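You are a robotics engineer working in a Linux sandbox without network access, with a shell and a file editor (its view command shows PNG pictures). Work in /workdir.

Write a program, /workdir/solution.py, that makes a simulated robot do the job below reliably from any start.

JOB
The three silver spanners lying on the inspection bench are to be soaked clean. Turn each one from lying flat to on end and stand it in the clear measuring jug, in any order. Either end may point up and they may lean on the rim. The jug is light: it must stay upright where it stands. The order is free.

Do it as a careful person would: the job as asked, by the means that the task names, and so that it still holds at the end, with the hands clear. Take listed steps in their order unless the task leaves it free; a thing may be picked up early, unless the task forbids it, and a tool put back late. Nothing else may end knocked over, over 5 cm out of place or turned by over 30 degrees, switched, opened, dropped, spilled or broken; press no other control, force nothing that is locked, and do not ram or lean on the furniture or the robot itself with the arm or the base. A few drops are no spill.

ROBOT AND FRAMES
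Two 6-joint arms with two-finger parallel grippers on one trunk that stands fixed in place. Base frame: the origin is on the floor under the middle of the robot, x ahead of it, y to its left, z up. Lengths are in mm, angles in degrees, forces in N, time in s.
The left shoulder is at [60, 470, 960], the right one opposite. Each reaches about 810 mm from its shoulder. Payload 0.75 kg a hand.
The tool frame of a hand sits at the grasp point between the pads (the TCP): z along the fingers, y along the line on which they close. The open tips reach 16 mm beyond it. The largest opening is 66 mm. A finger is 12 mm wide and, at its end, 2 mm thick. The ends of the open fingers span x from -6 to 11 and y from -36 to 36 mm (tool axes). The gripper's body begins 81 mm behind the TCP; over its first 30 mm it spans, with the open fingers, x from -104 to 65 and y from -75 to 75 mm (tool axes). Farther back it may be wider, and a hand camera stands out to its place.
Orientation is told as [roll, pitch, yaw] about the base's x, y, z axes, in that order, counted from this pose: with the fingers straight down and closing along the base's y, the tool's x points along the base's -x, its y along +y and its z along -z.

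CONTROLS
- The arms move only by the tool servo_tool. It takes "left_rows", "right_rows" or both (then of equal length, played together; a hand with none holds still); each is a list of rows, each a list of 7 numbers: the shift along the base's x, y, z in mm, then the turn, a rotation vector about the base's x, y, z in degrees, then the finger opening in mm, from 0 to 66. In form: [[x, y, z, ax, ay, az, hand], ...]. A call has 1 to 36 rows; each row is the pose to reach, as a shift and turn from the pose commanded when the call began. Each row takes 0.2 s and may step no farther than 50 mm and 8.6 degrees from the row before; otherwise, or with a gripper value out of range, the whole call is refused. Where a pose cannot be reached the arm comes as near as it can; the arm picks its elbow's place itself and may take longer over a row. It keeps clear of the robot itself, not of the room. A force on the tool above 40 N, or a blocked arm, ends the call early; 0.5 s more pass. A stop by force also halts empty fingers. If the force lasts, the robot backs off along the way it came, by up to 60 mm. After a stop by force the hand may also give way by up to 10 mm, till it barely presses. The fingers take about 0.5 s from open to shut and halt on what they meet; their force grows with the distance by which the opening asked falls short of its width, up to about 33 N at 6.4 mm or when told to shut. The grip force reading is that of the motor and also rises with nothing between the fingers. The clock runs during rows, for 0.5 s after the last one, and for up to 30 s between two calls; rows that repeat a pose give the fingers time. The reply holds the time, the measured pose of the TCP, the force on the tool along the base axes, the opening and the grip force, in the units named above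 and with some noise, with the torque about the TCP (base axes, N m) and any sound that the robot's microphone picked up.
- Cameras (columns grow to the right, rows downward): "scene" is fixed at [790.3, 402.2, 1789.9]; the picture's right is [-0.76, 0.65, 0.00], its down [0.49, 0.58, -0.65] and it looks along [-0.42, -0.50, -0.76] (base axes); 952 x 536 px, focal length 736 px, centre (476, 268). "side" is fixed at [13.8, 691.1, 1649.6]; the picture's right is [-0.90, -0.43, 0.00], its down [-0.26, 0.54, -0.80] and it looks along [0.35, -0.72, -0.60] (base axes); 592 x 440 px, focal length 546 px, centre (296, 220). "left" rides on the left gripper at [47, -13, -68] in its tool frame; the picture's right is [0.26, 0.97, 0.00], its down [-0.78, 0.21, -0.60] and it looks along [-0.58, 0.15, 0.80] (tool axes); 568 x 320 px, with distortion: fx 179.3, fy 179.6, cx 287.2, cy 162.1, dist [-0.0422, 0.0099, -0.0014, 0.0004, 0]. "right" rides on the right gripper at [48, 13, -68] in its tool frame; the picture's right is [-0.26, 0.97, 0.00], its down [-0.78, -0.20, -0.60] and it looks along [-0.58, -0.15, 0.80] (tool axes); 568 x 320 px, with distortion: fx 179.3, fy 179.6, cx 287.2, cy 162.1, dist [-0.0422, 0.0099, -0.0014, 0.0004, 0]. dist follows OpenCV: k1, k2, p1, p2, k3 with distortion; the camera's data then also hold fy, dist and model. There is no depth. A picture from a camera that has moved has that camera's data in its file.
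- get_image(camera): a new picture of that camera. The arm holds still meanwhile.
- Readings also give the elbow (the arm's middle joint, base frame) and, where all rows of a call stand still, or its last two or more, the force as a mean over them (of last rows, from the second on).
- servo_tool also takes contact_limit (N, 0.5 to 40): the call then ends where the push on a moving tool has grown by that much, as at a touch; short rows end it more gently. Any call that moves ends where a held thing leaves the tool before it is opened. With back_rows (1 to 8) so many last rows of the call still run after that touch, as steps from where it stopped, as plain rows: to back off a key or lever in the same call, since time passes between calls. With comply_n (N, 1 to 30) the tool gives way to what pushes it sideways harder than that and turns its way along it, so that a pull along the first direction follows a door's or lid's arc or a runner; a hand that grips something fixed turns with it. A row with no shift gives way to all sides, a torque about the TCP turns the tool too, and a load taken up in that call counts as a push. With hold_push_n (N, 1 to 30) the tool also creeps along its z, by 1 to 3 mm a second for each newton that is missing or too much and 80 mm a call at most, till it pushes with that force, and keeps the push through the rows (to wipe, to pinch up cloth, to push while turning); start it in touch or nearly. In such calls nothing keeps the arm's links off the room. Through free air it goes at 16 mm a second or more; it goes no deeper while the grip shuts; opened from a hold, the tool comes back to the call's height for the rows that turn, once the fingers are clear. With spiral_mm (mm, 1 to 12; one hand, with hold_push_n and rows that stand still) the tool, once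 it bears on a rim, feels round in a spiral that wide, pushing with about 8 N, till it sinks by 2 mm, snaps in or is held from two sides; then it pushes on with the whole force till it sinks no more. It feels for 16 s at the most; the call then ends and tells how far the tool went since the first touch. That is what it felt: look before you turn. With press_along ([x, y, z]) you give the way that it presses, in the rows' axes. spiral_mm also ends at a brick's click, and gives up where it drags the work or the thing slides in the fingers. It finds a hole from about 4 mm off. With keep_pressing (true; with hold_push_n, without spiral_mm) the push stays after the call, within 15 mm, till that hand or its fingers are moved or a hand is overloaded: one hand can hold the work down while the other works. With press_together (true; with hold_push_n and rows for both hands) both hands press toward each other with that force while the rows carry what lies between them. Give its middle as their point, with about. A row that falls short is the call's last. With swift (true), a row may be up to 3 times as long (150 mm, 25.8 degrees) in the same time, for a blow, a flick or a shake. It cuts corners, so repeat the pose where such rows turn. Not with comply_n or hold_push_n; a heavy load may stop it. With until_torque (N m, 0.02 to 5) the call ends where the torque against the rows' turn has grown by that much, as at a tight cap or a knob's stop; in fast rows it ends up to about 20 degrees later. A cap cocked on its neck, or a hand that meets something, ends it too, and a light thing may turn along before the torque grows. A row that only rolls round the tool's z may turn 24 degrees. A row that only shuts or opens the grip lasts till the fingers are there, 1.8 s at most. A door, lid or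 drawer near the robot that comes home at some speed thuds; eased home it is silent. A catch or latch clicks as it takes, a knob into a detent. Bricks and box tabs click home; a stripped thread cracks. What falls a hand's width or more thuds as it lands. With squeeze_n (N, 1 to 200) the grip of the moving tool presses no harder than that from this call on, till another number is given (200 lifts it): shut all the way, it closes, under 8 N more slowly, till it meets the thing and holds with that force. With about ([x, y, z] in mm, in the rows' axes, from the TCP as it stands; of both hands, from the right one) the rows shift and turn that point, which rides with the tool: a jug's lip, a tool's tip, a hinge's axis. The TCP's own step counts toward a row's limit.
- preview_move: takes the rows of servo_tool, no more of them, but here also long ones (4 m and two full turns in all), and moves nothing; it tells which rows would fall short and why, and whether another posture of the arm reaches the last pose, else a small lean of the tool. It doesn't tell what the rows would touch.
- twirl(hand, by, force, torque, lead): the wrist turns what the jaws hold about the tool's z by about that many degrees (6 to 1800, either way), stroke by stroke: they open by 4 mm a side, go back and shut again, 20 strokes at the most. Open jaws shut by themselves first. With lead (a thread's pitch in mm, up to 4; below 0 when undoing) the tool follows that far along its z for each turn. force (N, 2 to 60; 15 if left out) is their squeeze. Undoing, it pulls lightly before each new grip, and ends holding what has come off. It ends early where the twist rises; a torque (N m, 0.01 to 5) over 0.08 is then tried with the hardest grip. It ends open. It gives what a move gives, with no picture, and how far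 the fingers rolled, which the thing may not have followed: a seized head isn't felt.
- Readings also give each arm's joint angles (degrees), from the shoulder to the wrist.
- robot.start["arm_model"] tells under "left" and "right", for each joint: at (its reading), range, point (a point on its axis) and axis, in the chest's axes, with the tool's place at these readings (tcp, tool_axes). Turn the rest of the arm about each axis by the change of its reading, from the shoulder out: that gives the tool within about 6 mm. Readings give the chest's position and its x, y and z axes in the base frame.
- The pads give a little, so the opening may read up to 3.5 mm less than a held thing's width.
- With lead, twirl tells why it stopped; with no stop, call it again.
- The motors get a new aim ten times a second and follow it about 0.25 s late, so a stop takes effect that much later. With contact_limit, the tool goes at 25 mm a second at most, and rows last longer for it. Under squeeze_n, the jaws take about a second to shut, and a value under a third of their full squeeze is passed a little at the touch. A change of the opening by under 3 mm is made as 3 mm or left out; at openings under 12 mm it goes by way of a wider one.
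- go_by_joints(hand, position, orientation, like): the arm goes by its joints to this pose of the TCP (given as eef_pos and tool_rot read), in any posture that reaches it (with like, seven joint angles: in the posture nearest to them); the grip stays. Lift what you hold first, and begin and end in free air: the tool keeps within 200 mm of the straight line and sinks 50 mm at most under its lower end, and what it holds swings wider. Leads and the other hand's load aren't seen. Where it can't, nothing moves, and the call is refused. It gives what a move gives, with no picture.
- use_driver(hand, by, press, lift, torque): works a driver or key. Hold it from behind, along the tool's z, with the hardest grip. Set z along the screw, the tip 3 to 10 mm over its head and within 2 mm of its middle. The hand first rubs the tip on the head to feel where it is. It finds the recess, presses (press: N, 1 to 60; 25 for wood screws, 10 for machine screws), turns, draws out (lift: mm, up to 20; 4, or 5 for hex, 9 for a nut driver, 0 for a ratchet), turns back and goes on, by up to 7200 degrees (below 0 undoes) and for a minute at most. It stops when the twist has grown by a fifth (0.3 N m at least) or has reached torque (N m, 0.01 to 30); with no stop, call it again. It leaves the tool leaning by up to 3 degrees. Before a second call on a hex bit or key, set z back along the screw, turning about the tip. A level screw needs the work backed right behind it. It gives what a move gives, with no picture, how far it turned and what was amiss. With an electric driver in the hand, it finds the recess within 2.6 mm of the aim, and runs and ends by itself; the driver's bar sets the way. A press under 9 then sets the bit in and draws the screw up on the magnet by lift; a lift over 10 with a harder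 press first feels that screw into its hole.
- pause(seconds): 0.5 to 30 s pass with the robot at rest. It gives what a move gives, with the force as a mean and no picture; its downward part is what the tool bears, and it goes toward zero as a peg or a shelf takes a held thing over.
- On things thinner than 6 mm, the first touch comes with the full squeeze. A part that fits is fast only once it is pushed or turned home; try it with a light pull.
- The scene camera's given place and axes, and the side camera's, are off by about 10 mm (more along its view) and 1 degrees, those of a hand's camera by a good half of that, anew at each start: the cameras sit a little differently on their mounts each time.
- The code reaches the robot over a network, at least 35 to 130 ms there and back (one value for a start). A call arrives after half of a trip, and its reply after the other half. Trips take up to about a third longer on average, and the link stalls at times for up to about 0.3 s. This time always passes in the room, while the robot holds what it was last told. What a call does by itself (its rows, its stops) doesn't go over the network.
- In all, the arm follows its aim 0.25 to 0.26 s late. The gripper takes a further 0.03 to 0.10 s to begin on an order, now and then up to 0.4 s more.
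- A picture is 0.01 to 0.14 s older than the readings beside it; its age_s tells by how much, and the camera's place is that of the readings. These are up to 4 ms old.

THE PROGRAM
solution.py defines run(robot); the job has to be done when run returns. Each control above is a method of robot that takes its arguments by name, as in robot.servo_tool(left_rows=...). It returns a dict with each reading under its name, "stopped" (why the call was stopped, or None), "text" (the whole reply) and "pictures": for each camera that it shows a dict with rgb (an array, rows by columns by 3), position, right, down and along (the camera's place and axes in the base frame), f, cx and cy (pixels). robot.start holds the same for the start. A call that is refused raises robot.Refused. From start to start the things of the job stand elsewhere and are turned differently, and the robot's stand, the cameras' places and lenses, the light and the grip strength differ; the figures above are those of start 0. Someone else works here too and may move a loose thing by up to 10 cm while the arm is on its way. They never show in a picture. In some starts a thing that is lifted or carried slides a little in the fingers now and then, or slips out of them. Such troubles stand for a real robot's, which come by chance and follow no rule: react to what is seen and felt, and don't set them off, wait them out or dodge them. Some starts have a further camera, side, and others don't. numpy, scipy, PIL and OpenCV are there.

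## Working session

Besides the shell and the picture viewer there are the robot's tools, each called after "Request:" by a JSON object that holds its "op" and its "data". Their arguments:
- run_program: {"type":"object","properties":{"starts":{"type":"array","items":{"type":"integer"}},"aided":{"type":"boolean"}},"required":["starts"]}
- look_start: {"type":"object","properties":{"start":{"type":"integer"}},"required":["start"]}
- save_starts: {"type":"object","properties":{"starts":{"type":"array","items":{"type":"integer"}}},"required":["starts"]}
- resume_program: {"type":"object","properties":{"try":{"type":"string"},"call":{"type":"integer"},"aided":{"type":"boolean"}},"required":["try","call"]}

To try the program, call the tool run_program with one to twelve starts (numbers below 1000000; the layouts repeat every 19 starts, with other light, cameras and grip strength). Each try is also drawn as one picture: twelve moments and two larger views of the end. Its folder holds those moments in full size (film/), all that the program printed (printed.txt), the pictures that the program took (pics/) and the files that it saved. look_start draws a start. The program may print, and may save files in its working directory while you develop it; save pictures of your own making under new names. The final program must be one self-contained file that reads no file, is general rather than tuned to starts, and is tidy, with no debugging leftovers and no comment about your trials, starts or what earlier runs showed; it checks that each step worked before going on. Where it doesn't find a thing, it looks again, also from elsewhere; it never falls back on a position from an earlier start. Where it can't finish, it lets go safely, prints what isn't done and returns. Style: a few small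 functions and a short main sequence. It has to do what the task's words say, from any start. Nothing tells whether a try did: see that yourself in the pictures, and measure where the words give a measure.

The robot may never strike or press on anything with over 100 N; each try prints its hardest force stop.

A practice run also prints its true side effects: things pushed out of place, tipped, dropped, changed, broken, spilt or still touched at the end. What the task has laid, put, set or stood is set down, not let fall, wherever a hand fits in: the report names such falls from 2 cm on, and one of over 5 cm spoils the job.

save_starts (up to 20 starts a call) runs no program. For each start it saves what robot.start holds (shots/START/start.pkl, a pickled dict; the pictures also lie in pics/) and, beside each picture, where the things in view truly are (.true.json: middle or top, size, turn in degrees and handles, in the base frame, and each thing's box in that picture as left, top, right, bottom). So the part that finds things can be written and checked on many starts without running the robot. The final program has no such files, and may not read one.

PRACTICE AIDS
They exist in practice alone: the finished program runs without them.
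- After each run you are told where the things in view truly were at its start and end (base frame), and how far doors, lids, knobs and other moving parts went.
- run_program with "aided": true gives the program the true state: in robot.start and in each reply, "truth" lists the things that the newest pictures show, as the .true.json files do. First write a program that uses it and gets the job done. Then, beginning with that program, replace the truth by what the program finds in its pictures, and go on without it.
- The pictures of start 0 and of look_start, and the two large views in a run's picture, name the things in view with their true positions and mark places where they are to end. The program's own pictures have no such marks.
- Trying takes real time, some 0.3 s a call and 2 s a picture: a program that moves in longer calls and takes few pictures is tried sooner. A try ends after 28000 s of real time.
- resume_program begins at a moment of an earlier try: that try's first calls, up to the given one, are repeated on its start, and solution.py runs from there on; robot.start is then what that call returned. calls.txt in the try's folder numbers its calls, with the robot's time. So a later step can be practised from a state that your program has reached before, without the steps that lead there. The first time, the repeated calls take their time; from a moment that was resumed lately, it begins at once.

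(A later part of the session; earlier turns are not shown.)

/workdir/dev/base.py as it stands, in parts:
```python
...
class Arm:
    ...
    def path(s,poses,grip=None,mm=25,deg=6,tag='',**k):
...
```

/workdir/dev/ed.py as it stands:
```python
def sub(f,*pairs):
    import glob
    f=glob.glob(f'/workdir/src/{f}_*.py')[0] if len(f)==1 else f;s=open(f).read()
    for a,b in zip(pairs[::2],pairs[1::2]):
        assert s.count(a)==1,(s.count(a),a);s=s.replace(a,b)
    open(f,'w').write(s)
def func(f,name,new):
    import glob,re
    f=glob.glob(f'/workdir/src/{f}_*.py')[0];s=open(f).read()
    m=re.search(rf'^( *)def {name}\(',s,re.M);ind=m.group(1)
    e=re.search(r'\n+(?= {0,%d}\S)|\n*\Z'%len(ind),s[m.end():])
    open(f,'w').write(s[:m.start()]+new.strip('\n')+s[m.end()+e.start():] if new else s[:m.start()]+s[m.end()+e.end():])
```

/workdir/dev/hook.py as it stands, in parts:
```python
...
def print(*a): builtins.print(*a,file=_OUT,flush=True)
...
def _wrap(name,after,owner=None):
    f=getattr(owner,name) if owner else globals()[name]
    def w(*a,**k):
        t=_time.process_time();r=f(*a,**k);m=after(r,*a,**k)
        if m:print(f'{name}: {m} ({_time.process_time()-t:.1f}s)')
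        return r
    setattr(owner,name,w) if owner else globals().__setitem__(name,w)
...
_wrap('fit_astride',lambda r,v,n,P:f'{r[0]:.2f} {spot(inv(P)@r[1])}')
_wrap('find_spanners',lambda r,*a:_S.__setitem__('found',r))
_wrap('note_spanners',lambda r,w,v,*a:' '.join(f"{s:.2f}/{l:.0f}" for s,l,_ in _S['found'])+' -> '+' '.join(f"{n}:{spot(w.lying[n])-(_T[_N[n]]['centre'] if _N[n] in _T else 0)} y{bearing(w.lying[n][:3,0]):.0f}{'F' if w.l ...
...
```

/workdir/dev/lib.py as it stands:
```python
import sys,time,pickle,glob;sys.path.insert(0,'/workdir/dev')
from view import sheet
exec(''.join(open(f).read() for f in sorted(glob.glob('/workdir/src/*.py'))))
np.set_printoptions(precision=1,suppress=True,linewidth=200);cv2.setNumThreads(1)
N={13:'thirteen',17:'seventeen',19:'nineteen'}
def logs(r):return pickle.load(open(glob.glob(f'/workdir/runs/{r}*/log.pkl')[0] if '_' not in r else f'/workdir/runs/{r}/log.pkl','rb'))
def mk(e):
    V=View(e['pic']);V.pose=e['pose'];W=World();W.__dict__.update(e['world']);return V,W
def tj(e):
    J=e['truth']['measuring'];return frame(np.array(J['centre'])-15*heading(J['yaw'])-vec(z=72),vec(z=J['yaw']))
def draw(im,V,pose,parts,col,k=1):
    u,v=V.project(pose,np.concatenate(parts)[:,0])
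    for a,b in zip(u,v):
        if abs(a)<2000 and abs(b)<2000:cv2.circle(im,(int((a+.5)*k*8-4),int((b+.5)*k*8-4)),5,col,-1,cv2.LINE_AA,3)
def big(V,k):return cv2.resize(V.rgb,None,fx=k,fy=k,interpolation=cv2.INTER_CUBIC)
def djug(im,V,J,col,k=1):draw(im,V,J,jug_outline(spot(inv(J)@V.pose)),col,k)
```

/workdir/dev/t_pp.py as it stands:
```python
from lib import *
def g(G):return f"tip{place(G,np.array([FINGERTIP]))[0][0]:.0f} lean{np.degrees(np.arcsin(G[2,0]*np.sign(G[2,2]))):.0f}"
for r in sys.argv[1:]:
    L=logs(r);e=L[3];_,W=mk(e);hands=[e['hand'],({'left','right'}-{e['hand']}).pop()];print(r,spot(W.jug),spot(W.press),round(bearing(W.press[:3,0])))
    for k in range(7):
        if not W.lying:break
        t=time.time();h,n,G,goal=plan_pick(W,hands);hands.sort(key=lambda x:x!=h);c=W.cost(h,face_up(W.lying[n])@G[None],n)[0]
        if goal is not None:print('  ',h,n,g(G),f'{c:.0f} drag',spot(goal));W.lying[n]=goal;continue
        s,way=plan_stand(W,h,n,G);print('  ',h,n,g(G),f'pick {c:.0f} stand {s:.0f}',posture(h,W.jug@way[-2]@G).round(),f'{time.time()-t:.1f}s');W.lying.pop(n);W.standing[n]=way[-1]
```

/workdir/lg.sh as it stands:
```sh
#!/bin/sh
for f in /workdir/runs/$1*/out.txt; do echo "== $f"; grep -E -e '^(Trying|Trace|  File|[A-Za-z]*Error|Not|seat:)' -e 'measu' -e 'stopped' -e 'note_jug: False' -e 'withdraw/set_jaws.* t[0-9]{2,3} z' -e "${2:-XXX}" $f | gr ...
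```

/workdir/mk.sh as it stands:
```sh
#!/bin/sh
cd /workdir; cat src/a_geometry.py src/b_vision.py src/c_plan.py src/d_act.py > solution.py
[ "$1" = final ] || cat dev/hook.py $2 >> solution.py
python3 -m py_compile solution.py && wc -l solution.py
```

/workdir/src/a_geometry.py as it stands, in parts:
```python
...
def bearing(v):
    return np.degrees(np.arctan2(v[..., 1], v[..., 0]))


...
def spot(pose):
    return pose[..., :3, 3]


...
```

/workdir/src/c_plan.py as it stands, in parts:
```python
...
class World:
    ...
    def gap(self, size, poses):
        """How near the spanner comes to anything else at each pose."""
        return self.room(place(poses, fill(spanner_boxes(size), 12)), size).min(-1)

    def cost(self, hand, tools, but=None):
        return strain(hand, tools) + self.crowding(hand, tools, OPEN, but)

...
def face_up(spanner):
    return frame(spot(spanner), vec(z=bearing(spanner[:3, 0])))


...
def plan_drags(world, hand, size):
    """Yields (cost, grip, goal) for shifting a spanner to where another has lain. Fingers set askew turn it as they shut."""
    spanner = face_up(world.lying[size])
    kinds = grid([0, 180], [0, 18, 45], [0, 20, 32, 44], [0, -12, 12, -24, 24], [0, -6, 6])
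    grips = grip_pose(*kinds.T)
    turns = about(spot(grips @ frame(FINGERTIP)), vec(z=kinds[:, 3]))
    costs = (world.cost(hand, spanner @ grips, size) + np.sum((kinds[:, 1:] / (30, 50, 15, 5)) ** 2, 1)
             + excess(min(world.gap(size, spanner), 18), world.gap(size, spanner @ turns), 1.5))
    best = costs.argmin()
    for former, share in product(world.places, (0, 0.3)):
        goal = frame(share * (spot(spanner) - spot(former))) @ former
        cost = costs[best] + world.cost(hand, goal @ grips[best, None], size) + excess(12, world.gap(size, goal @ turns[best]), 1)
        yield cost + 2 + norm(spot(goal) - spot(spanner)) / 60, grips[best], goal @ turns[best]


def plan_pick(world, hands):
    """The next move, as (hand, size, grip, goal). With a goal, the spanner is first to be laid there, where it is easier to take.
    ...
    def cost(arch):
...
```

```bash
cd /workdir/dev; export OMP_NUM_THREADS=1 OPENBLAS_NUM_THREADS=1; sed -i 's/^def g(G):return f"\(.*\)"$/def g(G):return f"\1 az{bearing(G[:3,1])-90:.0f} side{np.degrees(G[2,1]):.0f}"/' t_pp.py; python3 t_pp.py 024_start4 024_start9 024_start11 024_start15 > /tmp/a & python3 t_pp.py 024_start18 025_start5 020_start6 020_start10 020_start16 > /tmp/b; wait; cat /tmp/a /tmp/b; cat > /tmp/t.py <<'E'
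import sys;sys.path.insert(0,'/workdir/dev');sys.argv=sys.argv[:1]
from t_pp import *
L=logs('025_start9')
for i in (22,26,29,32,36,47):
    e=L[i];_,W=mk(e);h,n,G,goal=plan_pick(W,['left','right']);print(i,spot(W.lying[19]),bearing(W.lying[19][:3,0]).round(),h,g(G),W.cost(h,face_up(W.lying[n])@G[None],n),W.gap(n,W.lying[n]).round(),goal is not None and spot(goal))
E
python3 /tmp/t.py
```

```text
024_start4 [590.2   4.2 860. ] [457.2 378.  860. ] 2
   left 13 tip-46 lean12 az0 side0 pick 0 stand 28 [573. -44.  76.  21.  27. 156.] 4.9s
   left 17 tip-46 lean20 az0 side0 pick 0 stand 17 [ 577.  -39.   73.  -17.   38. -159.] 5.1s
   left 19 tip-46 lean12 az0 side0 pick 2 stand 18 [ 567.  -38.   74.  -24.   30. -153.] 4.5s
024_start9 [494.4 -84.9 860. ] [360.7 276.5 860. ] 4
   right 13 tip29 lean36 az-180 side0 pick 0 stand 2 [541.  36.  70.  26.  57. 136.] 3.9s
   right 17 tip21 lean36 az-180 side0 pick 0 stand 7 [ 548.   48.   70.  -30.   63. -133.] 4.9s
   right 19 tip18 lean44 az-192 side0 0 drag [345.3 -53.7 866. ]
   right 19 tip18 lean36 az-180 side0 pick 0 stand 5 [540.  38.  68.  18.  58. 154.] 2.2s
024_start11 [500. -52. 860.] [357.9 320.7 860. ] -3
   right 13 tip29 lean36 az-180 side0 pick 0 stand 4 [556.  39.  71.  22.  56. 146.] 3.0s
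   right 17 tip21 lean36 az-180 side0 pick 0 stand 8 [ 557.   49.   70.  -25.   57. -147.] 4.2s
   right 19 tip45 lean44 az-192 side0 0 drag [358.4  -9.2 866. ]
   right 19 tip18 lean36 az-180 side0 pick 0 stand 6 [ 554.   48.   69.  -21.   59. -149.] 3.6s
024_start15 [545.4 -90.3 860. ] [420.4 270.6 860. ] 0
   right 13 tip29 lean36 az-180 side0 pick 0 stand 5 [564.  34.  71.  20.  57. 150.] 4.9s
   right 17 tip21 lean28 az-180 side0 pick 0 stand 13 [ 564.   46.   73.  -39.   61. -128.] 5.0s
   right 19 tip45 lean44 az-192 side-6 0 drag [405.8 -50.2 866. ]
   right 19 tip18 lean36 az-180 side0 pick 0 stand 8 [562.  34.  70.  18.  59. 156.] 3.7s
024_start18 [501.6 115.9 860. ] [356.3 483.3 860. ] 0
   left 13 tip-46 lean28 az0 side0 pick 0 stand 1 [513. -46.  69.  38.  50. 124.] 4.5s
   left 17 tip-46 lean28 az0 side0 pick 1 stand 4 [ 488.  -37.   66.  -19.   37. -152.] 4.6s
   left 19 tip-46 lean20 az0 side0 pick 2 stand 2 [ 477.  -33.   67.  -30.   32. -142.] 3.1s
025_start5 [ 468.8 -311.3  860. ] [635.5  53.3 860. ] -41
   right 13 tip29 lean36 az-180 side0 pick 4 stand 2 [415.  13.  63.  34.  49. 121.] 2.8s
   right 17 tip21 lean28 az-180 side0 pick 0 stand 11 [ 397.   31.   64.  -45.   45. -117.] 1.5s
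   right 19 tip18 lean44 az-204 side0 1 drag [ 341.2 -127.4  866. ]
   right 19 tip-46 lean20 az0 side0 pick 2 stand 1 [ 359.   27.   59.  -31.   23. -143.] 2.4s
020_start6 [545.8 -37.2 860. ] [402.4 346.9 860. ] 2
   right 13 tip29 lean28 az-180 side0 pick 0 stand 15 [563.  39.  73.  16.  44. 157.] 3.0s
   left 17 tip-46 lean20 az0 side0 pick 0 stand 17 [575. -50.  73.  17.  37. 159.] 3.0s
   left 19 tip-46 lean12 az0 side0 pick 2 stand 18 [558. -48.  74.  20.  26. 156.] 5.2s
020_start10 [553.   28.7 860. ] [415.7 370.2 860. ] 1
   left 13 tip-46 lean20 az0 side0 pick 0 stand 9 [562. -46.  74.  30.  38. 143.] 4.9s
   left 17 tip-46 lean20 az0 side0 pick 0 stand 9 [ 546.  -41.   72.  -17.   32. -157.] 4.6s
   left 19 tip0 lean20 az12 side6 0 drag [399.6  61.9 866. ]
   left 19 tip-46 lean20 az0 side0 pick 0 stand 10 [ 552.  -41.   71.  -12.   36. -161.] 4.7s
020_start16 [595.7  66.9 860. ] [449.4 418.3 860. ] 5
   left 13 tip-46 lean20 az0 side0 pick 0 stand 11 [569. -41.  74.  26.  40. 147.] 4.3s
   left 17 tip-46 lean20 az0 side0 pick 0 stand 7 [ 550.  -34.   72.  -24.   34. -151.] 4.1s
   left 19 tip-46 lean12 az0 side0 pick 0 stand 11 [ 547.  -34.   73.  -25.   29. -150.] 4.3s
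22 [401.  -60.6 866. ] -90.0 right tip45 lean44 az-192 side-6 [0.] 28.0 [360.4 -52.  866. ]
26 [392.4 -45.8 866. ] -65.0 left tip0 lean32 az0 side6 [0.2] 4.0 [306.8 -48.8 866. ]
29 [400.7 -34.7 866. ] -69.0 left tip-18 lean32 az12 side6 [0.1] 1.0 [333.4 -46.6 866. ]
32 [407.1 -28.1 866. ] -63.0 left tip0 lean32 az0 side6 [2.8] 4.0 [329.7 -47.  866. ]
36 [425.2 -29.7 866. ] -61.0 left tip0 lean44 az24 side0 [0.] 1.0 [358.3 -41.8 866. ]
47 [468.4 -31.7 866. ] -62.0 left tip-18 lean44 az24 side6 [1.6] 0.0 [398.3 -41.3 866. ]
```

```bash
cd /workdir; sed -i 's/\[0, 18, 45\], \[0, 20, 32, 44\]/[0, 18, 38], [0, 20, 32, 44]/' src/c_plan.py; python3 - <<'E'
import sys;sys.path.insert(0,'/workdir/dev')
from ed import *
sub('/workdir/dev/hook.py',"_wrap('find_spanners'","_wrap('straddle',lambda r,*a:f'{r}')\n_wrap('find_spanners'")
E
./mk.sh
```

```text
1131 solution.py
```

Request:
{"op": "run_program", "data": {"starts": [18,9,5,12,7], "aided": true}}

```text
start 18: the program ran to its end; ended at 427 s after 233 calls; force stops 1, the hardest at 40 N; side effects: none; picture: runs/026_start18/film.png
truly, at the start (base frame, mm): nineteen millimetre spanner middle [390.0, 150.0, 865.0], turned -90.0 degrees; measuring jug middle [515.0, 110.0, 932.0], turned 0.0 degrees; seventeen millimetre spanner middle [330.0, 150.0, 865.0], turned -90.0 degrees; thirteen millimetre spanner middle [270.0, 150.0, 864.0], turned -90.0 degrees; press ram middle [360.0, 400.0, 1052.0], slid to -0.0 (shut 0.0, open 60.0); press lever middle [402.0, 456.0, 1180.0], turned to -0.0 degrees (shut 0.0, open 100.0); steel end plug middle [500.0, 320.0, 871.0], turned -90.0 degrees; steel end plug middle [510.0, 390.0, 871.0], turned -20.0 degrees; steel end plug middle [495.0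, 465.0, 871.0], turned 50.0 degrees
truly, at the end (base frame, mm): nineteen millimetre spanner middle [511.0, 103.0, 959.0], turned 132.0 degrees; measuring jug middle [515.0, 110.0, 932.0], turned 0.0 degrees; seventeen millimetre spanner middle [507.0, 93.0, 951.0], turned 136.0 degrees; thirteen millimetre spanner middle [525.0, 104.0, 945.0], turned 156.0 degrees; press ram middle [360.0, 400.0, 1052.0], slid to -0.0 (shut 0.0, open 60.0); press lever middle [402.0, 456.0, 1180.0], turned to -0.0 degrees (shut 0.0, open 100.0); oil can middle [360.0, 700.0, 953.0], turned -15.0 degrees; steel end plug middle [495.0, 465.0, 871.0], turned 50.0 degrees
truly, parts that move: press ram slides from 0 (shut) to 60 (open) mm: -0 at the start, -0 to -0 on the way, -0 at the end; press lever turns from 0 (shut) to 100 (open) degrees: -0 at the start, -0 to -0 on the way, -0 at the end; jaw drawer slides from 0 (shut) to 380 (open) mm: 0 at the start, 0 to 0 on the way, 0 at the end

start 9: the program ran to its end; ended at 276 s after 149 calls; force stops 0; side effects: none; picture: runs/026_start9/film.png
truly, at the start (base frame, mm): nineteen millimetre spanner middle [390.0, -50.0, 865.0], turned -90.0 degrees; measuring jug middle [515.0, -90.0, 932.0], turned 0.0 degrees; seventeen millimetre spanner middle [330.0, -50.0, 865.0], turned -90.0 degrees; thirteen millimetre spanner middle [270.0, -50.0, 864.0], turned -90.0 degrees; press lever middle [402.0, 256.0, 1180.0], turned to -0.0 degrees (shut 0.0, open 100.0); oil can middle [360.0, 500.0, 953.0], turned -15.0 degrees; press ram middle [360.0, 200.0, 1052.0], slid to -0.0 (shut 0.0, open 60.0); oil pad tin middle [535.0, 510.0, 870.0], turned -90.0 degrees; rubber stamp middle [550.0,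 380.0, 899.0], turned -10.0 degrees; degreaser spray bottle trigger middle [680.0, 551.0, 1040.0], turned to -0.0 degrees (shut 0.0, open 20.0); steel end plug middle [495.0, 265.0, 871.0], turned 50.0 degrees
truly, at the end (base frame, mm): nineteen millimetre spanner middle [511.0, -84.0, 959.0], turned 27.0 degrees; measuring jug middle [515.0, -94.0, 932.0], turned 3.0 degrees; seventeen millimetre spanner middle [521.0, -94.0, 952.0], turned 42.0 degrees; thirteen millimetre spanner middle [498.0, -67.0, 946.0], turned 71.0 degrees; oil can middle [360.0, 500.0, 953.0], turned -15.0 degrees; press lever middle [402.0, 256.0, 1180.0], turned to -0.0 degrees (shut 0.0, open 100.0); press ram middle [360.0, 200.0, 1052.0], slid to -0.0 (shut 0.0, open 60.0)
truly, parts that move: press lever turns from 0 (shut) to 100 (open) degrees: -0 at the start, -0 to -0 on the way, -0 at the end; press ram slides from 0 (shut) to 60 (open) mm: -0 at the start, -0 to -0 on the way, -0 at the end; degreaser spray bottle trigger turns from 0 (shut) to 20 (open) degrees: -0 at the start, -0 to -0 on the way, -0 at the end; jaw drawer slides from 0 (shut) to 380 (open) mm: 0 at the start, 0 to 0 on the way, 0 at the end

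start 5: the program ran to its end; ended at 685 s after 268 calls; force stops 0; side effects: none; picture: runs/026_start5/film.png
truly, at the start (base frame, mm): nineteen millimetre spanner middle [417.0, -205.0, 865.0], turned -135.0 degrees; measuring jug middle [477.0, -321.0, 932.0], turned -45.0 degrees; seventeen millimetre spanner middle [375.0, -163.0, 865.0], turned -135.0 degrees; thirteen millimetre spanner middle [332.0, -120.0, 864.0], turned -135.0 degrees
truly, at the end (base frame, mm): nineteen millimetre spanner middle [471.0, -314.0, 977.0], turned -162.0 degrees; measuring jug middle [456.0, -325.0, 932.0], turned -45.0 degrees; seventeen millimetre spanner middle [469.0, -329.0, 954.0], turned 12.0 degrees; thirteen millimetre spanner middle [449.0, -307.0, 939.0], turned 26.0 degrees
truly, parts that move: press ram slides from 0 (shut) to 60 (open) mm: -0 at the start, -0 to -0 on the way, -0 at the end; press lever turns from 0 (shut) to 100 (open) degrees: -0 at the start, -0 to -0 on the way, -0 at the end; jaw drawer slides from 0 (shut) to 380 (open) mm: 0 at the start, 0 to 0 on the way, 0 at the end

start 12: the program ran to its end; ended at 377 s after 205 calls; force stops 0; side effects: none; picture: runs/026_start12/film.png
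truly, at the start (base frame, mm): nineteen millimetre spanner middle [440.0, -50.0, 865.0], turned -90.0 degrees; measuring jug middle [565.0, -90.0, 932.0], turned 0.0 degrees; seventeen millimetre spanner middle [380.0, -50.0, 865.0], turned -90.0 degrees; thirteen millimetre spanner middle [320.0, -50.0, 864.0], turned -90.0 degrees; press lever middle [452.0, 256.0, 1180.0], turned to -0.0 degrees (shut 0.0, open 100.0); oil can middle [410.0, 500.0, 953.0], turned -15.0 degrees; press ram middle [410.0, 200.0, 1052.0], slid to -0.0 (shut 0.0, open 60.0); oil pad tin middle [585.0, 510.0, 870.0], turned -90.0 degrees; rubber stamp middle [600.0, 380.0, 899.0], turned -10.0 degrees
truly, at the end (base frame, mm): nineteen millimetre spanner middle [559.0, -79.0, 965.0], turned 36.0 degrees; measuring jug middle [564.0, -94.0, 932.0], turned 3.0 degrees; seventeen millimetre spanner middle [568.0, -98.0, 954.0], turned 14.0 degrees; thirteen millimetre spanner middle [566.0, -97.0, 940.0], turned 52.0 degrees; oil can middle [410.0, 500.0, 953.0], turned -15.0 degrees; press lever middle [452.0, 256.0, 1180.0], turned to -0.0 degrees (shut 0.0, open 100.0); press ram middle [410.0, 200.0, 1052.0], slid to -0.0 (shut 0.0, open 60.0)
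truly, parts that move: press lever turns from 0 (shut) to 100 (open) degrees: -0 at the start, -0 to -0 on the way, -0 at the end; press ram slides from 0 (shut) to 60 (open) mm: -0 at the start, -0 to -0 on the way, -0 at the end; jaw drawer slides from 0 (shut) to 380 (open) mm: 0 at the start, 0 to 0 on the way, 0 at the end

start 7: the program ran to its end; ended at 445 s after 237 calls; force stops 1, the hardest at 40 N; side effects: none; picture: runs/026_start7/film.png
truly, at the start (base frame, mm): nineteen millimetre spanner middle [390.0, 150.0, 865.0], turned -90.0 degrees; measuring jug middle [515.0, 110.0, 932.0], turned 0.0 degrees; seventeen millimetre spanner middle [330.0, 150.0, 865.0], turned -90.0 degrees; thirteen millimetre spanner middle [270.0, 150.0, 864.0], turned -90.0 degrees; press lever middle [402.0, 456.0, 1180.0], turned to -0.0 degrees (shut 0.0, open 100.0); press ram middle [360.0, 400.0, 1052.0], slid to -0.0 (shut 0.0, open 60.0); steel end plug middle [500.0, 320.0, 871.0], turned -90.0 degrees; steel end plug middle [510.0, 390.0, 871.0], turned -20.0 degrees; steel end plug middle [495.0, 465.0, 871.0], turned 50.0 degrees
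truly, at the end (base frame, mm): nineteen millimetre spanner middle [510.0, 87.0, 959.0], turned -25.0 degrees; measuring jug middle [512.0, 112.0, 932.0], turned 1.0 degrees; seventeen millimetre spanner middle [515.0, 108.0, 953.0], turned 157.0 degrees; thirteen millimetre spanner middle [491.0, 104.0, 939.0], turned 125.0 degrees; press lever middle [402.0, 456.0, 1180.0], turned to -0.0 degrees (shut 0.0, open 100.0); press ram middle [360.0, 400.0, 1052.0], slid to -0.0 (shut 0.0, open 60.0); oil can middle [360.0, 700.0, 953.0], turned -15.0 degrees; steel end plug middle [495.0, 465.0, 871.0], turned 50.0 degrees
truly, parts that move: press lever turns from 0 (shut) to 100 (open) degrees: -0 at the start, -0 to -0 on the way, -0 at the end; press ram slides from 0 (shut) to 60 (open) mm: -0 at the start, -0 to -0 on the way, -0 at the end; jaw drawer slides from 0 (shut) to 380 (open) mm: 0 at the start, 0 to 0 on the way, 0 at the end; toggle clamp bar turns from -3 (shut) to 100 (open) degrees: 81.1 at the start, 81.1 to 81.1 on the way, 81.1 at the end; toggle clamp link turns from -170 (shut) to 15 (open) degrees: -116.5 at the start, -116.5 to -116.5 on the way, -116.5 at the end; toggle clamp lever turns from -2 (shut) to 85 (open) degrees: 85 at the start, 85 to 85 on the way, 85 at the end
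```

```bash
cd /workdir; ./lg.sh 026 '^straddle|plan_pick.*drag|grasp/pinch' | cut -c1-150
```

```text
== /workdir/runs/026_start12/out.txt
Trying again: the spanner is not between the fingers as planned
pick: right 13 tip[0. 0. -6.] lean20 az0 drag to [331.7 -37.2 866. ]
straddle: [0.8 3.3]
 #26 59s grasp/pinch o12.7 [thirt [347 4 864] y-90 t1 z-2]
straddle: [6.1 0.2]
 #49 97s grasp/pinch o14.2 [thirt [329 -38 864] y-91 t1 z-2]
seat: True high -5 true 3.0 jugz -4
 #72 134s withdraw/set_jaws o28.1 [thirt [560 -91 939] y44 t56 z3]
straddle: [5.5 -1.8]
 #91 172s grasp/pinch o18.5 [seven [378 -49 865] y-91 t1 z-2]
seat: True high 17 true 25.0 jugz -5
Trying again: the spanner did not reach the jug's floor
 #123 231s lower/seat o18.2 [measu [564 -93 932] y3 t0 z0] [seven [549 -93 961] y23 t67 z5] [thirt [560 -95 939] y46 t56 z3]
seat: True high -7 true 3.0 jugz -4
 #127 235s withdraw/set_jaws o32.4 [seven [560 -90 952] y23 t58 z3]
pick: right 19 tip[38. 0. -6.] lean44 az-12 drag to [408.6 -57.6 866. ]
pick: right 19 tip[38. 0. -6.] lean44 az-12 drag to [409.2 -57.3 866. ]
straddle: [6.5 -1.1]
 #146 273s grasp/pinch o22.8 [ninet [445 -50 865] y-100 t1 z-2]
straddle: [7.1 -2.6]
 #168 314s grasp/pinch o20.4 [ninet [405 -60 865] y-103 t1 z-2]
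seat: True high 9 true 12.0 jugz -4
 #190 350s withdraw/set_jaws o34.3 [ninet [559 -79 965] y36 t58 z8] [seven [568 -98 954] y14 t59 z4] [thirt [566 -97 940] y52 t59 z2]
== /workdir/runs/026_start18/out.txt
straddle: [3.6 2.2]
 #15 32s grasp/pinch o11.9 [thirt [269 149 864] y-88 t1 z-2]
 #16 35s withdraw/reach o0.0 SLIP [thirt [284 162 864] y-93 t1 z-2]
pick: left 13 tip[0. 0. -6.] lean-0 az0 drag to [275.5 156.1 866. ]
straddle: [1.5 1.5]
 #29 68s grasp/pinch o12.6 [thirt [287 162 864] y-92 t1 z-2]
straddle: [1.3 4.2]
 #49 107s grasp/pinch o11.9 [thirt [274 152 864] y-87 t1 z-1]
 #62 131s stand/lower o0.0 SLIP [thirt [525 104 945] y156 t73 z-1]
Trying again: the spanner is not where it was
straddle: [-0.8 4.3]
 #83 175s grasp/pinch o27.9 stopped in row 8 (left hand): the force on the tool passed its limit at 40 N (the readings are from after the stop) [seven
pick: left 17 tip[0. 0. -6.] lean-0 az180 drag to [271.1 153.1 866. ]
straddle: [-4.5 -1.1]
 #97 204s grasp/pinch o17.0 [seven [329 149 865] y-88 t1 z-2]
straddle: [-6.2 1.4]
 #117 240s grasp/pinch o16.0 [seven [267 155 865] y-86 t1 z-2]
seat: True high 2 true 3.0 jugz -6
 #136 274s withdraw/set_jaws o29.9 [seven [505 96 949] y134 t56 z2]
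straddle: [-0.2 1.7]
 #157 315s grasp/pinch o18.0 
seat: True high -5 true 2.0 jugz -3
 #178 349s withdraw/set_jaws o32.0 [ninet [511 103 959] y132 t59 z2] [seven [507 93 951] y136 t57 z1]
Not done: standing the 13 mm spanner in the jug
== /workdir/runs/026_start5/out.txt
straddle: [-1.5 1.2]
 #16 29s grasp/pinch o13.3 [thirt [333 -119 864] y-136 t1 z-2]
seat: True high 1 true 15.0 jugz 2
 #35 60s withdraw/set_jaws o27.3 [thirt [486 -298 945] y42 t65 z4]
straddle: [7.4 2.3]
 #52 95s grasp/pinch o18.3 
seat: True high 7 true 1.0 jugz 4
 #70 126s withdraw/set_jaws o32.2 [seven [491 -330 955] y13 t64 z0]
pick: right 19 tip[18. 0. -6.] lean44 az-18 side-6 drag to [342.3 -126. 866. ]
pick: right 19 tip[0. 0. -6.] lean44 az-24 drag to [361.3 -150.2 866. ]
Trying again: the spanner has moved
pick: right 19 tip[0. 0. -6.] lean44 az-24 drag to [361.3 -150.2 866. ]
pick: right 19 tip[18. 0. -6.] lean44 az-24 drag to [342.3 -126. 866. ]
Trying again: the spanner has moved
pick: right 19 tip[18. 0. -6.] lean44 az-24 drag to [342.3 -126. 866. ]
Trying again: the spanner has moved
pick: right 19 tip[18. 0. -6.] lean44 az-24 drag to [342.3 -126. 866. ]
Trying again: the spanner has moved
pick: right 19 tip[18. 0. -6.] lean44 az-24 drag to [342.3 -126. 866. ]
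pick: right 19 tip[0. 0. -6.] lean44 az-24 drag to [363.2 -148.8 866. ]
Trying again: the spanner has moved
pick: right 19 tip[0. 0. -6.] lean44 az-24 drag to [363.2 -148.8 866. ]
pick: right 19 tip[18. 0. -6.] lean44 az-24 drag to [342.3 -126. 866. ]
Trying again: the spanner has moved
pick: right 19 tip[18. 0. -6.] lean44 az-24 drag to [342.3 -126. 866. ]
Trying again: the spanner has moved
pick: right 19 tip[18. 0. -6.] lean44 az-24 drag to [342.3 -126. 866. ]
Trying again: the spanner has moved
pick: right 19 tip[18. 0. -6.] lean44 az-24 drag to [342.3 -126. 866. ]
Trying again: the spanner has moved
pick: right 19 tip[18. 0. -6.] lean44 az-24 drag to [342.3 -126. 866. ]
Trying again: the spanner has moved
pick: right 19 tip[18. 0. -6.] lean44 az-24 drag to [342.3 -126. 866. ]
Trying again: the spanner has moved
pick: right 19 tip[18. 0. -6.] lean44 az-24 drag to [342.3 -126. 866. ]
Trying again: the spanner has moved
pick: right 19 tip[18. 0. -6.] lean44 az-24 drag to [342.3 -126. 866. ]
Trying again: the spanner has moved
pick: right 19 tip[18. 0. -6.] lean44 az-24 drag to [342.3 -126. 866. ]
pick: right 19 tip[0. 0. -6.] lean44 az-24 drag to [362.9 -149.3 866. ]
Trying again: the spanner has moved
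pick: right 19 tip[0. 0. -6.] lean44 az-24 drag to [362.9 -149.3 866. ]
pick: right 19 tip[18. 0. -6.] lean44 az-24 drag to [342.3 -126. 866. ]
Trying again: the spanner has moved
pick: right 19 tip[18. 0. -6.] lean44 az-24 drag to [342.3 -126. 866. ]
pick: right 19 tip[0. 0. -6.] lean44 az-24 drag to [362.5 -149.3 866. ]
Trying again: the spanner has moved
pick: right 19 tip[0. 0. -6.] lean44 az-24 drag to [362.5 -149.3 866. ]
pick: right 19 tip[18. 0. -6.] lean44 az-24 drag to [342.3 -126. 866. ]
Trying again: the spanner has moved
pick: right 19 tip[18. 0. -6.] lean44 az-24 drag to [342.3 -126. 866. ]
Trying again: the spanner has moved
pick: right 19 tip[18. 0. -6.] lean44 az-24 drag to [342.3 -126. 866. ]
pick: right 19 tip[0. 0. -6.] lean44 az-24 drag to [362.3 -149.1 866. ]
Trying again: the spanner has moved
pick: right 19 tip[0. 0. -6.] lean44 az-24 drag to [362.3 -149.1 866. ]
pick: right 19 tip[18. 0. -6.] lean44 az-24 drag to [342.3 -126. 866. ]
Trying again: the spanner has moved
pick: right 19 tip[18. 0. -6.] lean44 az-24 drag to [342.3 -126. 866. ]
pick: right 19 tip[0. 0. -6.] lean44 az-18 side-6 drag to [362.9 -148.8 866. ]
Trying again: the spanner has moved
pick: right 19 tip[0. 0. -6.] lean44 az-18 side-6 drag to [362.9 -148.8 866. ]
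pick: right 19 tip[0. 0. -6.] lean44 az-24 drag to [362.9 -149.6 866. ]
Trying again: the spanner has moved
pick: right 19 tip[0. 0. -6.] lean44 az-24 drag to [362.9 -149.6 866. ]
pick: right 19 tip[0. 0. -6.] lean44 az-24 drag to [363. -149.2 866. ]
Trying again: the spanner has moved
pick: right 19 tip[0. 0. -6.] lean44 az-24 drag to [363. -149.2 866. ]
pick: right 19 tip[18. 0. -6.] lean44 az-24 drag to [342.3 -126. 866. ]
Trying again: the spanner has moved
pick: right 19 tip[18. 0. -6.] lean44 az-24 drag to [342.3 -126. 866. ]
Trying again: the spanner has moved
pick: right 19 tip[18. 0. -6.] lean44 az-24 drag to [342.3 -126. 866. ]
pick: right 19 tip[0. 0. -6.] lean44 az-24 drag to [338.4 -119.6 866. ]
Trying again: the spanner has moved
pick: right 19 tip[0. 0. -6.] lean44 az-24 drag to [338.4 -119.6 866. ]
pick: right 19 tip[0. 0. -6.] lean44 az-24 drag to [363. -149.1 866. ]
Trying again: the spanner has moved
pick: right 19 tip[0. 0. -6.] lean44 az-24 drag to [363. -149.1 866. ]
pick: right 19 tip[18. 0. -6.] lean44 az-24 drag to [342.3 -126. 866. ]
Trying again: the spanner has moved
pick: right 19 tip[18. 0. -6.] lean44 az-24 drag to [342.3 -126. 866. ]
pick: right 19 tip[0. 0. -6.] lean44 az-18 side-6 drag to [363.5 -149.1 866. ]
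Trying again: the spanner has moved
pick: right 19 tip[0. 0. -6.] lean44 az-18 side-6 drag to [363.5 -149.1 866. ]
pick: right 19 tip[18. 0. -6.] lean44 az-24 drag to [342.3 -126. 866. ]
straddle: [-0.7 -1.8]
 #207 560s grasp/pinch o19.9 [ninet [427 -214 865] y-162 t1 z-2]
straddle: [-3.8 -1.4]
 #230 606s grasp/pinch o18.3 [ninet [345 -143 865] y-165 t1 z-2]
 #244 631s lower/seat o18.1 [ninet [472 -314 977] y-162 t54 z25] [measu [457 -325 933] y-45 t0 z0] [seven [471 -327 954] y13 t61 z1] [thirt [450 -307 
seat: True high 11 true 24.0 jugz 3
 #247 634s withdraw/set_jaws o32.1 [measu [457 -325 933] y-45 t1 z-1] [seven [470 -329 954] y11 t62 z1]
 #248 636s withdraw/reach o32.2 [measu [456 -325 932] y-45 t0 z0]
note_jug: False [16.8 13.1 0. ] score 0.12 z -10 sag [4.8 -4.3]
== /workdir/runs/026_start7/out.txt
straddle: [5.6 3.2]
 #13 30s grasp/pinch o16.3 [seven [329 149 865] y-89 t1 z-2]
 #32 63s lower/seat o16.3 [measu [518 110 934] y1 t3 z-3] [seven [521 116 951] y171 t54 z5]
 #33 64s lower/seat o16.3 [measu [516 110 933] y1 t1 z-1] [seven [519 115 950] y171 t56 z3]
seat: True high 19 true -2.0 jugz 0
Trying again: the spanner did not reach the jug's floor
 #35 69s withdraw/reach o16.3 [measu [513 112 932] y1 t0 z0] [seven [494 115 1074] y175 t72 z116]
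Trying again: the spanner sits badly in the fingers
straddle: [6.6 2.8]
 #63 126s grasp/pinch o16.3 stopped in row 8 (left hand): the force on the tool passed its limit at 40 N (the readings are from after the stop) 
straddle: [-3.7 1.4]
 #80 164s grasp/pinch o16.3 [seven [329 144 865] y-87 t1 z-2]
seat: True high 4 true 4.0 jugz 3
 #99 196s withdraw/set_jaws o30.3 [seven [516 114 950] y160 t57 z1]
pick: left 19 tip[-18. 0. -6.] lean20 az180 drag to [345.7 138.1 866. ]
pick: left 19 tip[-18. 0. -6.] lean20 az180 drag to [345.8 139.6 866. ]
straddle: [-10.2 2.7]
 #115 231s grasp/pinch o18.4 [ninet [391 149 865] y-90 t1 z-2]
straddle: [2.4 1.4]
 #139 275s grasp/pinch o20.1 [ninet [344 139 865] y-89 t1 z-2]
seat: True high -7 true 2.0 jugz -5
 #160 305s withdraw/set_jaws o33.7 [ninet [510 87 960] y-23 t65 z-2] [seven [514 115 950] y161 t56 z2]
pick: left 13 tip[0. 0. -6.] lean-0 az180 drag to [327.5 133.4 866. ]
straddle: [-1.1 -2.1]
 #179 345s grasp/pinch o12.6 [thirt [263 149 864] y-88 t1 z-2]
straddle: [0. 1.1]
 #200 383s grasp/pinch o11.9 
seat: True high -7 true 3.0 jugz -4
 #222 420s withdraw/set_jaws o25.8 [ninet [510 87 959] y-25 t62 z-1] [thirt [491 104 939] y125 t59 z1]
== /workdir/runs/026_start9/out.txt
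straddle: [2.9 0.8]
 #13 32s grasp/pinch o13.9 [thirt [272 -49 864] y-89 t1 z-2]
seat: True high -5 true 4.0 jugz -6
 #34 68s withdraw/set_jaws o27.7 [thirt [502 -59 947] y65 t69 z3]
straddle: [2.9 -3.4]
 #54 109s grasp/pinch o18.2 
seat: True high 3 true 4.0 jugz -3
 #71 140s withdraw/set_jaws o32.0 [seven [526 -99 954] y23 t62 z1]
pick: right 19 tip[38. 0. -6.] lean44 az-12 drag to [350. -50.6 866. ]
pick: right 19 tip[38. 0. -6.] lean44 az-12 drag to [349.6 -50.7 866. ]
straddle: [6.6 -4.3]
 #91 178s grasp/pinch o22.3 [ninet [396 -49 865] y-99 t1 z-2]
straddle: [-3.3 -2.1]
 #113 216s grasp/pinch o20.0 [ninet [355 -54 865] y-104 t1 z-2]
 #130 248s lower/seat o20.2 [ninet [507 -83 970] y26 t68 z7] [measu [514 -92 932] y2 t0 z0] [seven [521 -93 952] y41 t61 z0] [thirt [499 -65 946] y68 
 #131 248s lower/seat o20.2 [ninet [506 -85 969] y28 t67 z7] [measu [515 -93 932] y3 t0 z0] [seven [521 -94 952] y42 t59 z1] [thirt [498 -66 946] y70 
seat: True high -1 true 7.0 jugz -3
 #133 250s withdraw/set_jaws o34.0 [ninet [511 -84 959] y27 t58 z4]
```

```bash
cd /workdir; ls; cat mk.sh lg.sh sq.sh; wc -l src/*; cat src/a_geometry.py
```

```text
__pycache__
dev
lg.sh
mk.sh
pics
runs
shots
solution.py
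sq.sh
src
src_017
src_021
start0
summ.py
#!/bin/sh
cd /workdir; cat src/a_geometry.py src/b_vision.py src/c_plan.py src/d_act.py > solution.py
[ "$1" = final ] || cat dev/hook.py $2 >> solution.py
python3 -m py_compile solution.py && wc -l solution.py
#!/bin/sh
for f in /workdir/runs/$1*/out.txt; do echo "== $f"; grep -E -e '^(Trying|Trace|  File|[A-Za-z]*Error|Not|seat:)' -e 'measu' -e 'stopped' -e 'note_jug: False' -e 'withdraw/set_jaws.* t[0-9]{2,3} z' -e "${2:-XXX}" $f | grep -v -e 'again: the spanner slipped' -e 'again: stopped' | sed -E 's/ \([0-9.]+s\)//; s/ +/ /g; s/\[ /[/g; s/ [lr] n[0-9]+ d\[[^]]*\] p\[[^]]*\] F\[[^]]*\]//; s/; the commanded pose is now the measured one//; s/ entry\[.*//; s/stopped in row.*held thing left the tool/SLIP/; s/ inside score.*//; s/ 0\. -6\. \]/]/; s/ side0//; s/^plan_//' | uniq | cut -c1-170; done
#!/bin/sh
sed -n "/#$2 /,/#$3 /p" /workdir/runs/$1/out.txt | sed -E 's/ \([0-9.]+s\)//; s/ +/ /g; s/\[ /[/g; s/; the commanded pose is now the measured one//' | cut -c1-${4:-200}
  109 src/a_geometry.py
  261 src/b_vision.py
  295 src/c_plan.py
  398 src/d_act.py
 1063 total
"""Stands three spanners on end in a measuring jug.

Lengths are in mm and angles in degrees; poses are 4 x 4 matrices in the base frame.
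A spanner's x points to its fork. A grip is the tool's pose in the frame of a spanner.
"""
from collections import Counter
from itertools import permutations, product

import cv2
import numpy as np
from numpy.linalg import inv, norm
from scipy.spatial.transform import Rotation

BENCH = 860.0
WORK_AREA = np.array([[150, -600], [800, 600]])
LENGTHS = {13: 175.0, 17: 202.0, 19: 216.0}
JUG_HEIGHT, JUG_FLOOR = 145.0, 4.0
JUG_FOOT, JUG_RIM, JUG_SPOUT = 50.0, 59.0, 70.0
PRESS_GREEN = 9.0
PRESS_BODY = [((-55, -125, 0), (55, 100, 22)), ((-30, 10, 22), (30, 80, 170)), ((-30, -100, 170), (30, 80, 240))]
PRESS_ROOM = [((-60, -135, 0), (60, 135, 22)), ((-50, -110, 0), (50, 110, 330)), ((-70, -45, 0), (70, 45, 455))]

SHOULDERS = {"left": np.array([60.0, 470, 960]), "right": np.array([60.0, -470, 960])}
LINK, WRIST_TO_TCP = 303.0, 200.0
HAND_BODY = [((-15, -75, -108), (19, 75, -81)), ((-25, -25, -200), (25, 25, -81)),
             ((44, -24, -87), (65, 24, -67)), ((-106, -21, -142), (-58, 21, -102))]
FINGERTIP = (4, 0, 16)
FINGER_SHADOW = np.array([(7, 0, 16), (-4, 0, 16), (-26, 0, -80), (15, 36, -38), (15, 66, -48), (-30, 120, -70)])
OPEN = 42.0
# Where the spanners stand, seen from the shoulder: the foot's place (ahead, left), the way they lean and how far.
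SLOTS = [(-11, 12, 24, 18), (-13, -15, -22, 18), (-30, 0, 0, 23)]
# How far the left and the right arm swing inward, one survey after the other, while something is missing.
LOOKOUTS = [(-15, -15), (30, -15), (-15, 30), (60, -15), (-15, 60), (10, 10)]
STEPS, KNOCKS = 60, 5


# ---------------------------------------------------------------- geometry

def vec(x=0, y=0, z=0):
    return np.stack(np.broadcast_arrays(x, y, z), -1).astype(float)


def heading(angle):
    return vec(np.cos(np.radians(angle)), np.sin(np.radians(angle)))


def bearing(v):
    return np.degrees(np.arctan2(v[..., 1], v[..., 0]))


def unit(v):
    return v / norm(v, axis=-1, keepdims=True)


def frame(shift=(0, 0, 0), turn=(0, 0, 0)):
    """Poses from shifts and rotation vectors."""
    shift, turn = np.broadcast_arrays(np.asarray(shift, float), np.radians(turn))
    pose = np.zeros(shift.shape[:-1] + (4, 4))
    pose[..., :3, :3] = Rotation.from_rotvec(turn.reshape(-1, 3).copy()).as_matrix().reshape(shift.shape + (3,))
    pose[..., :3, 3], pose[..., 3, 3] = shift, 1
    return pose


def spot(pose):
    return pose[..., :3, 3]


def turn_between(first, second):
    return Rotation.from_matrix(second[:3, :3] @ first[:3, :3].T).as_rotvec(degrees=True)


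def raised(pose, height):
    return frame(vec(z=height)) @ pose


def flat(pose, height):
    """The pose laid flat at a height over the bench, with the same side up."""
    return frame((*pose[:2, 3], BENCH + height), vec(z=bearing(pose[:3, 0]))) @ frame(turn=vec(180 * (pose[2, 2] < 0)))


def about(point, turn):
    return frame(point, turn) @ frame(-point)


def place(pose, points):
    return points @ np.swapaxes(pose[..., :3, :3], -1, -2) + pose[..., None, :3, 3]


def grid(*axes):
    return np.stack(np.meshgrid(*axes, indexing="ij"), -1).reshape(-1, len(axes))


def fill(boxes, step):
    """Points throughout boxes that are given by their lowest and highest corners."""
    return np.concatenate([grid(*(np.linspace(a, b, int((b - a) / step) + 2) for a, b in zip(*box))) for box in boxes])


def search(score, spread, rounds, count=300):
    """Narrows a random cloud of parameters down on the best score(parameters, round)."""
    rng = np.random.default_rng(0)
    cloud = rng.normal(size=(count * 6, len(spread)))
    for stage in rounds:
        value = score(cloud * spread, stage)
        best = cloud[np.argsort(-value)[:count // 10]]
        a, b, c = best[rng.integers(len(best), size=(3, count))]
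        cloud = np.r_[best, a + (b - c) * rng.uniform(0.1, 0.7, (count, 1)) + rng.normal(size=a.shape) * 0.02 * stage]
    return best[0] * spread, value.max()
```

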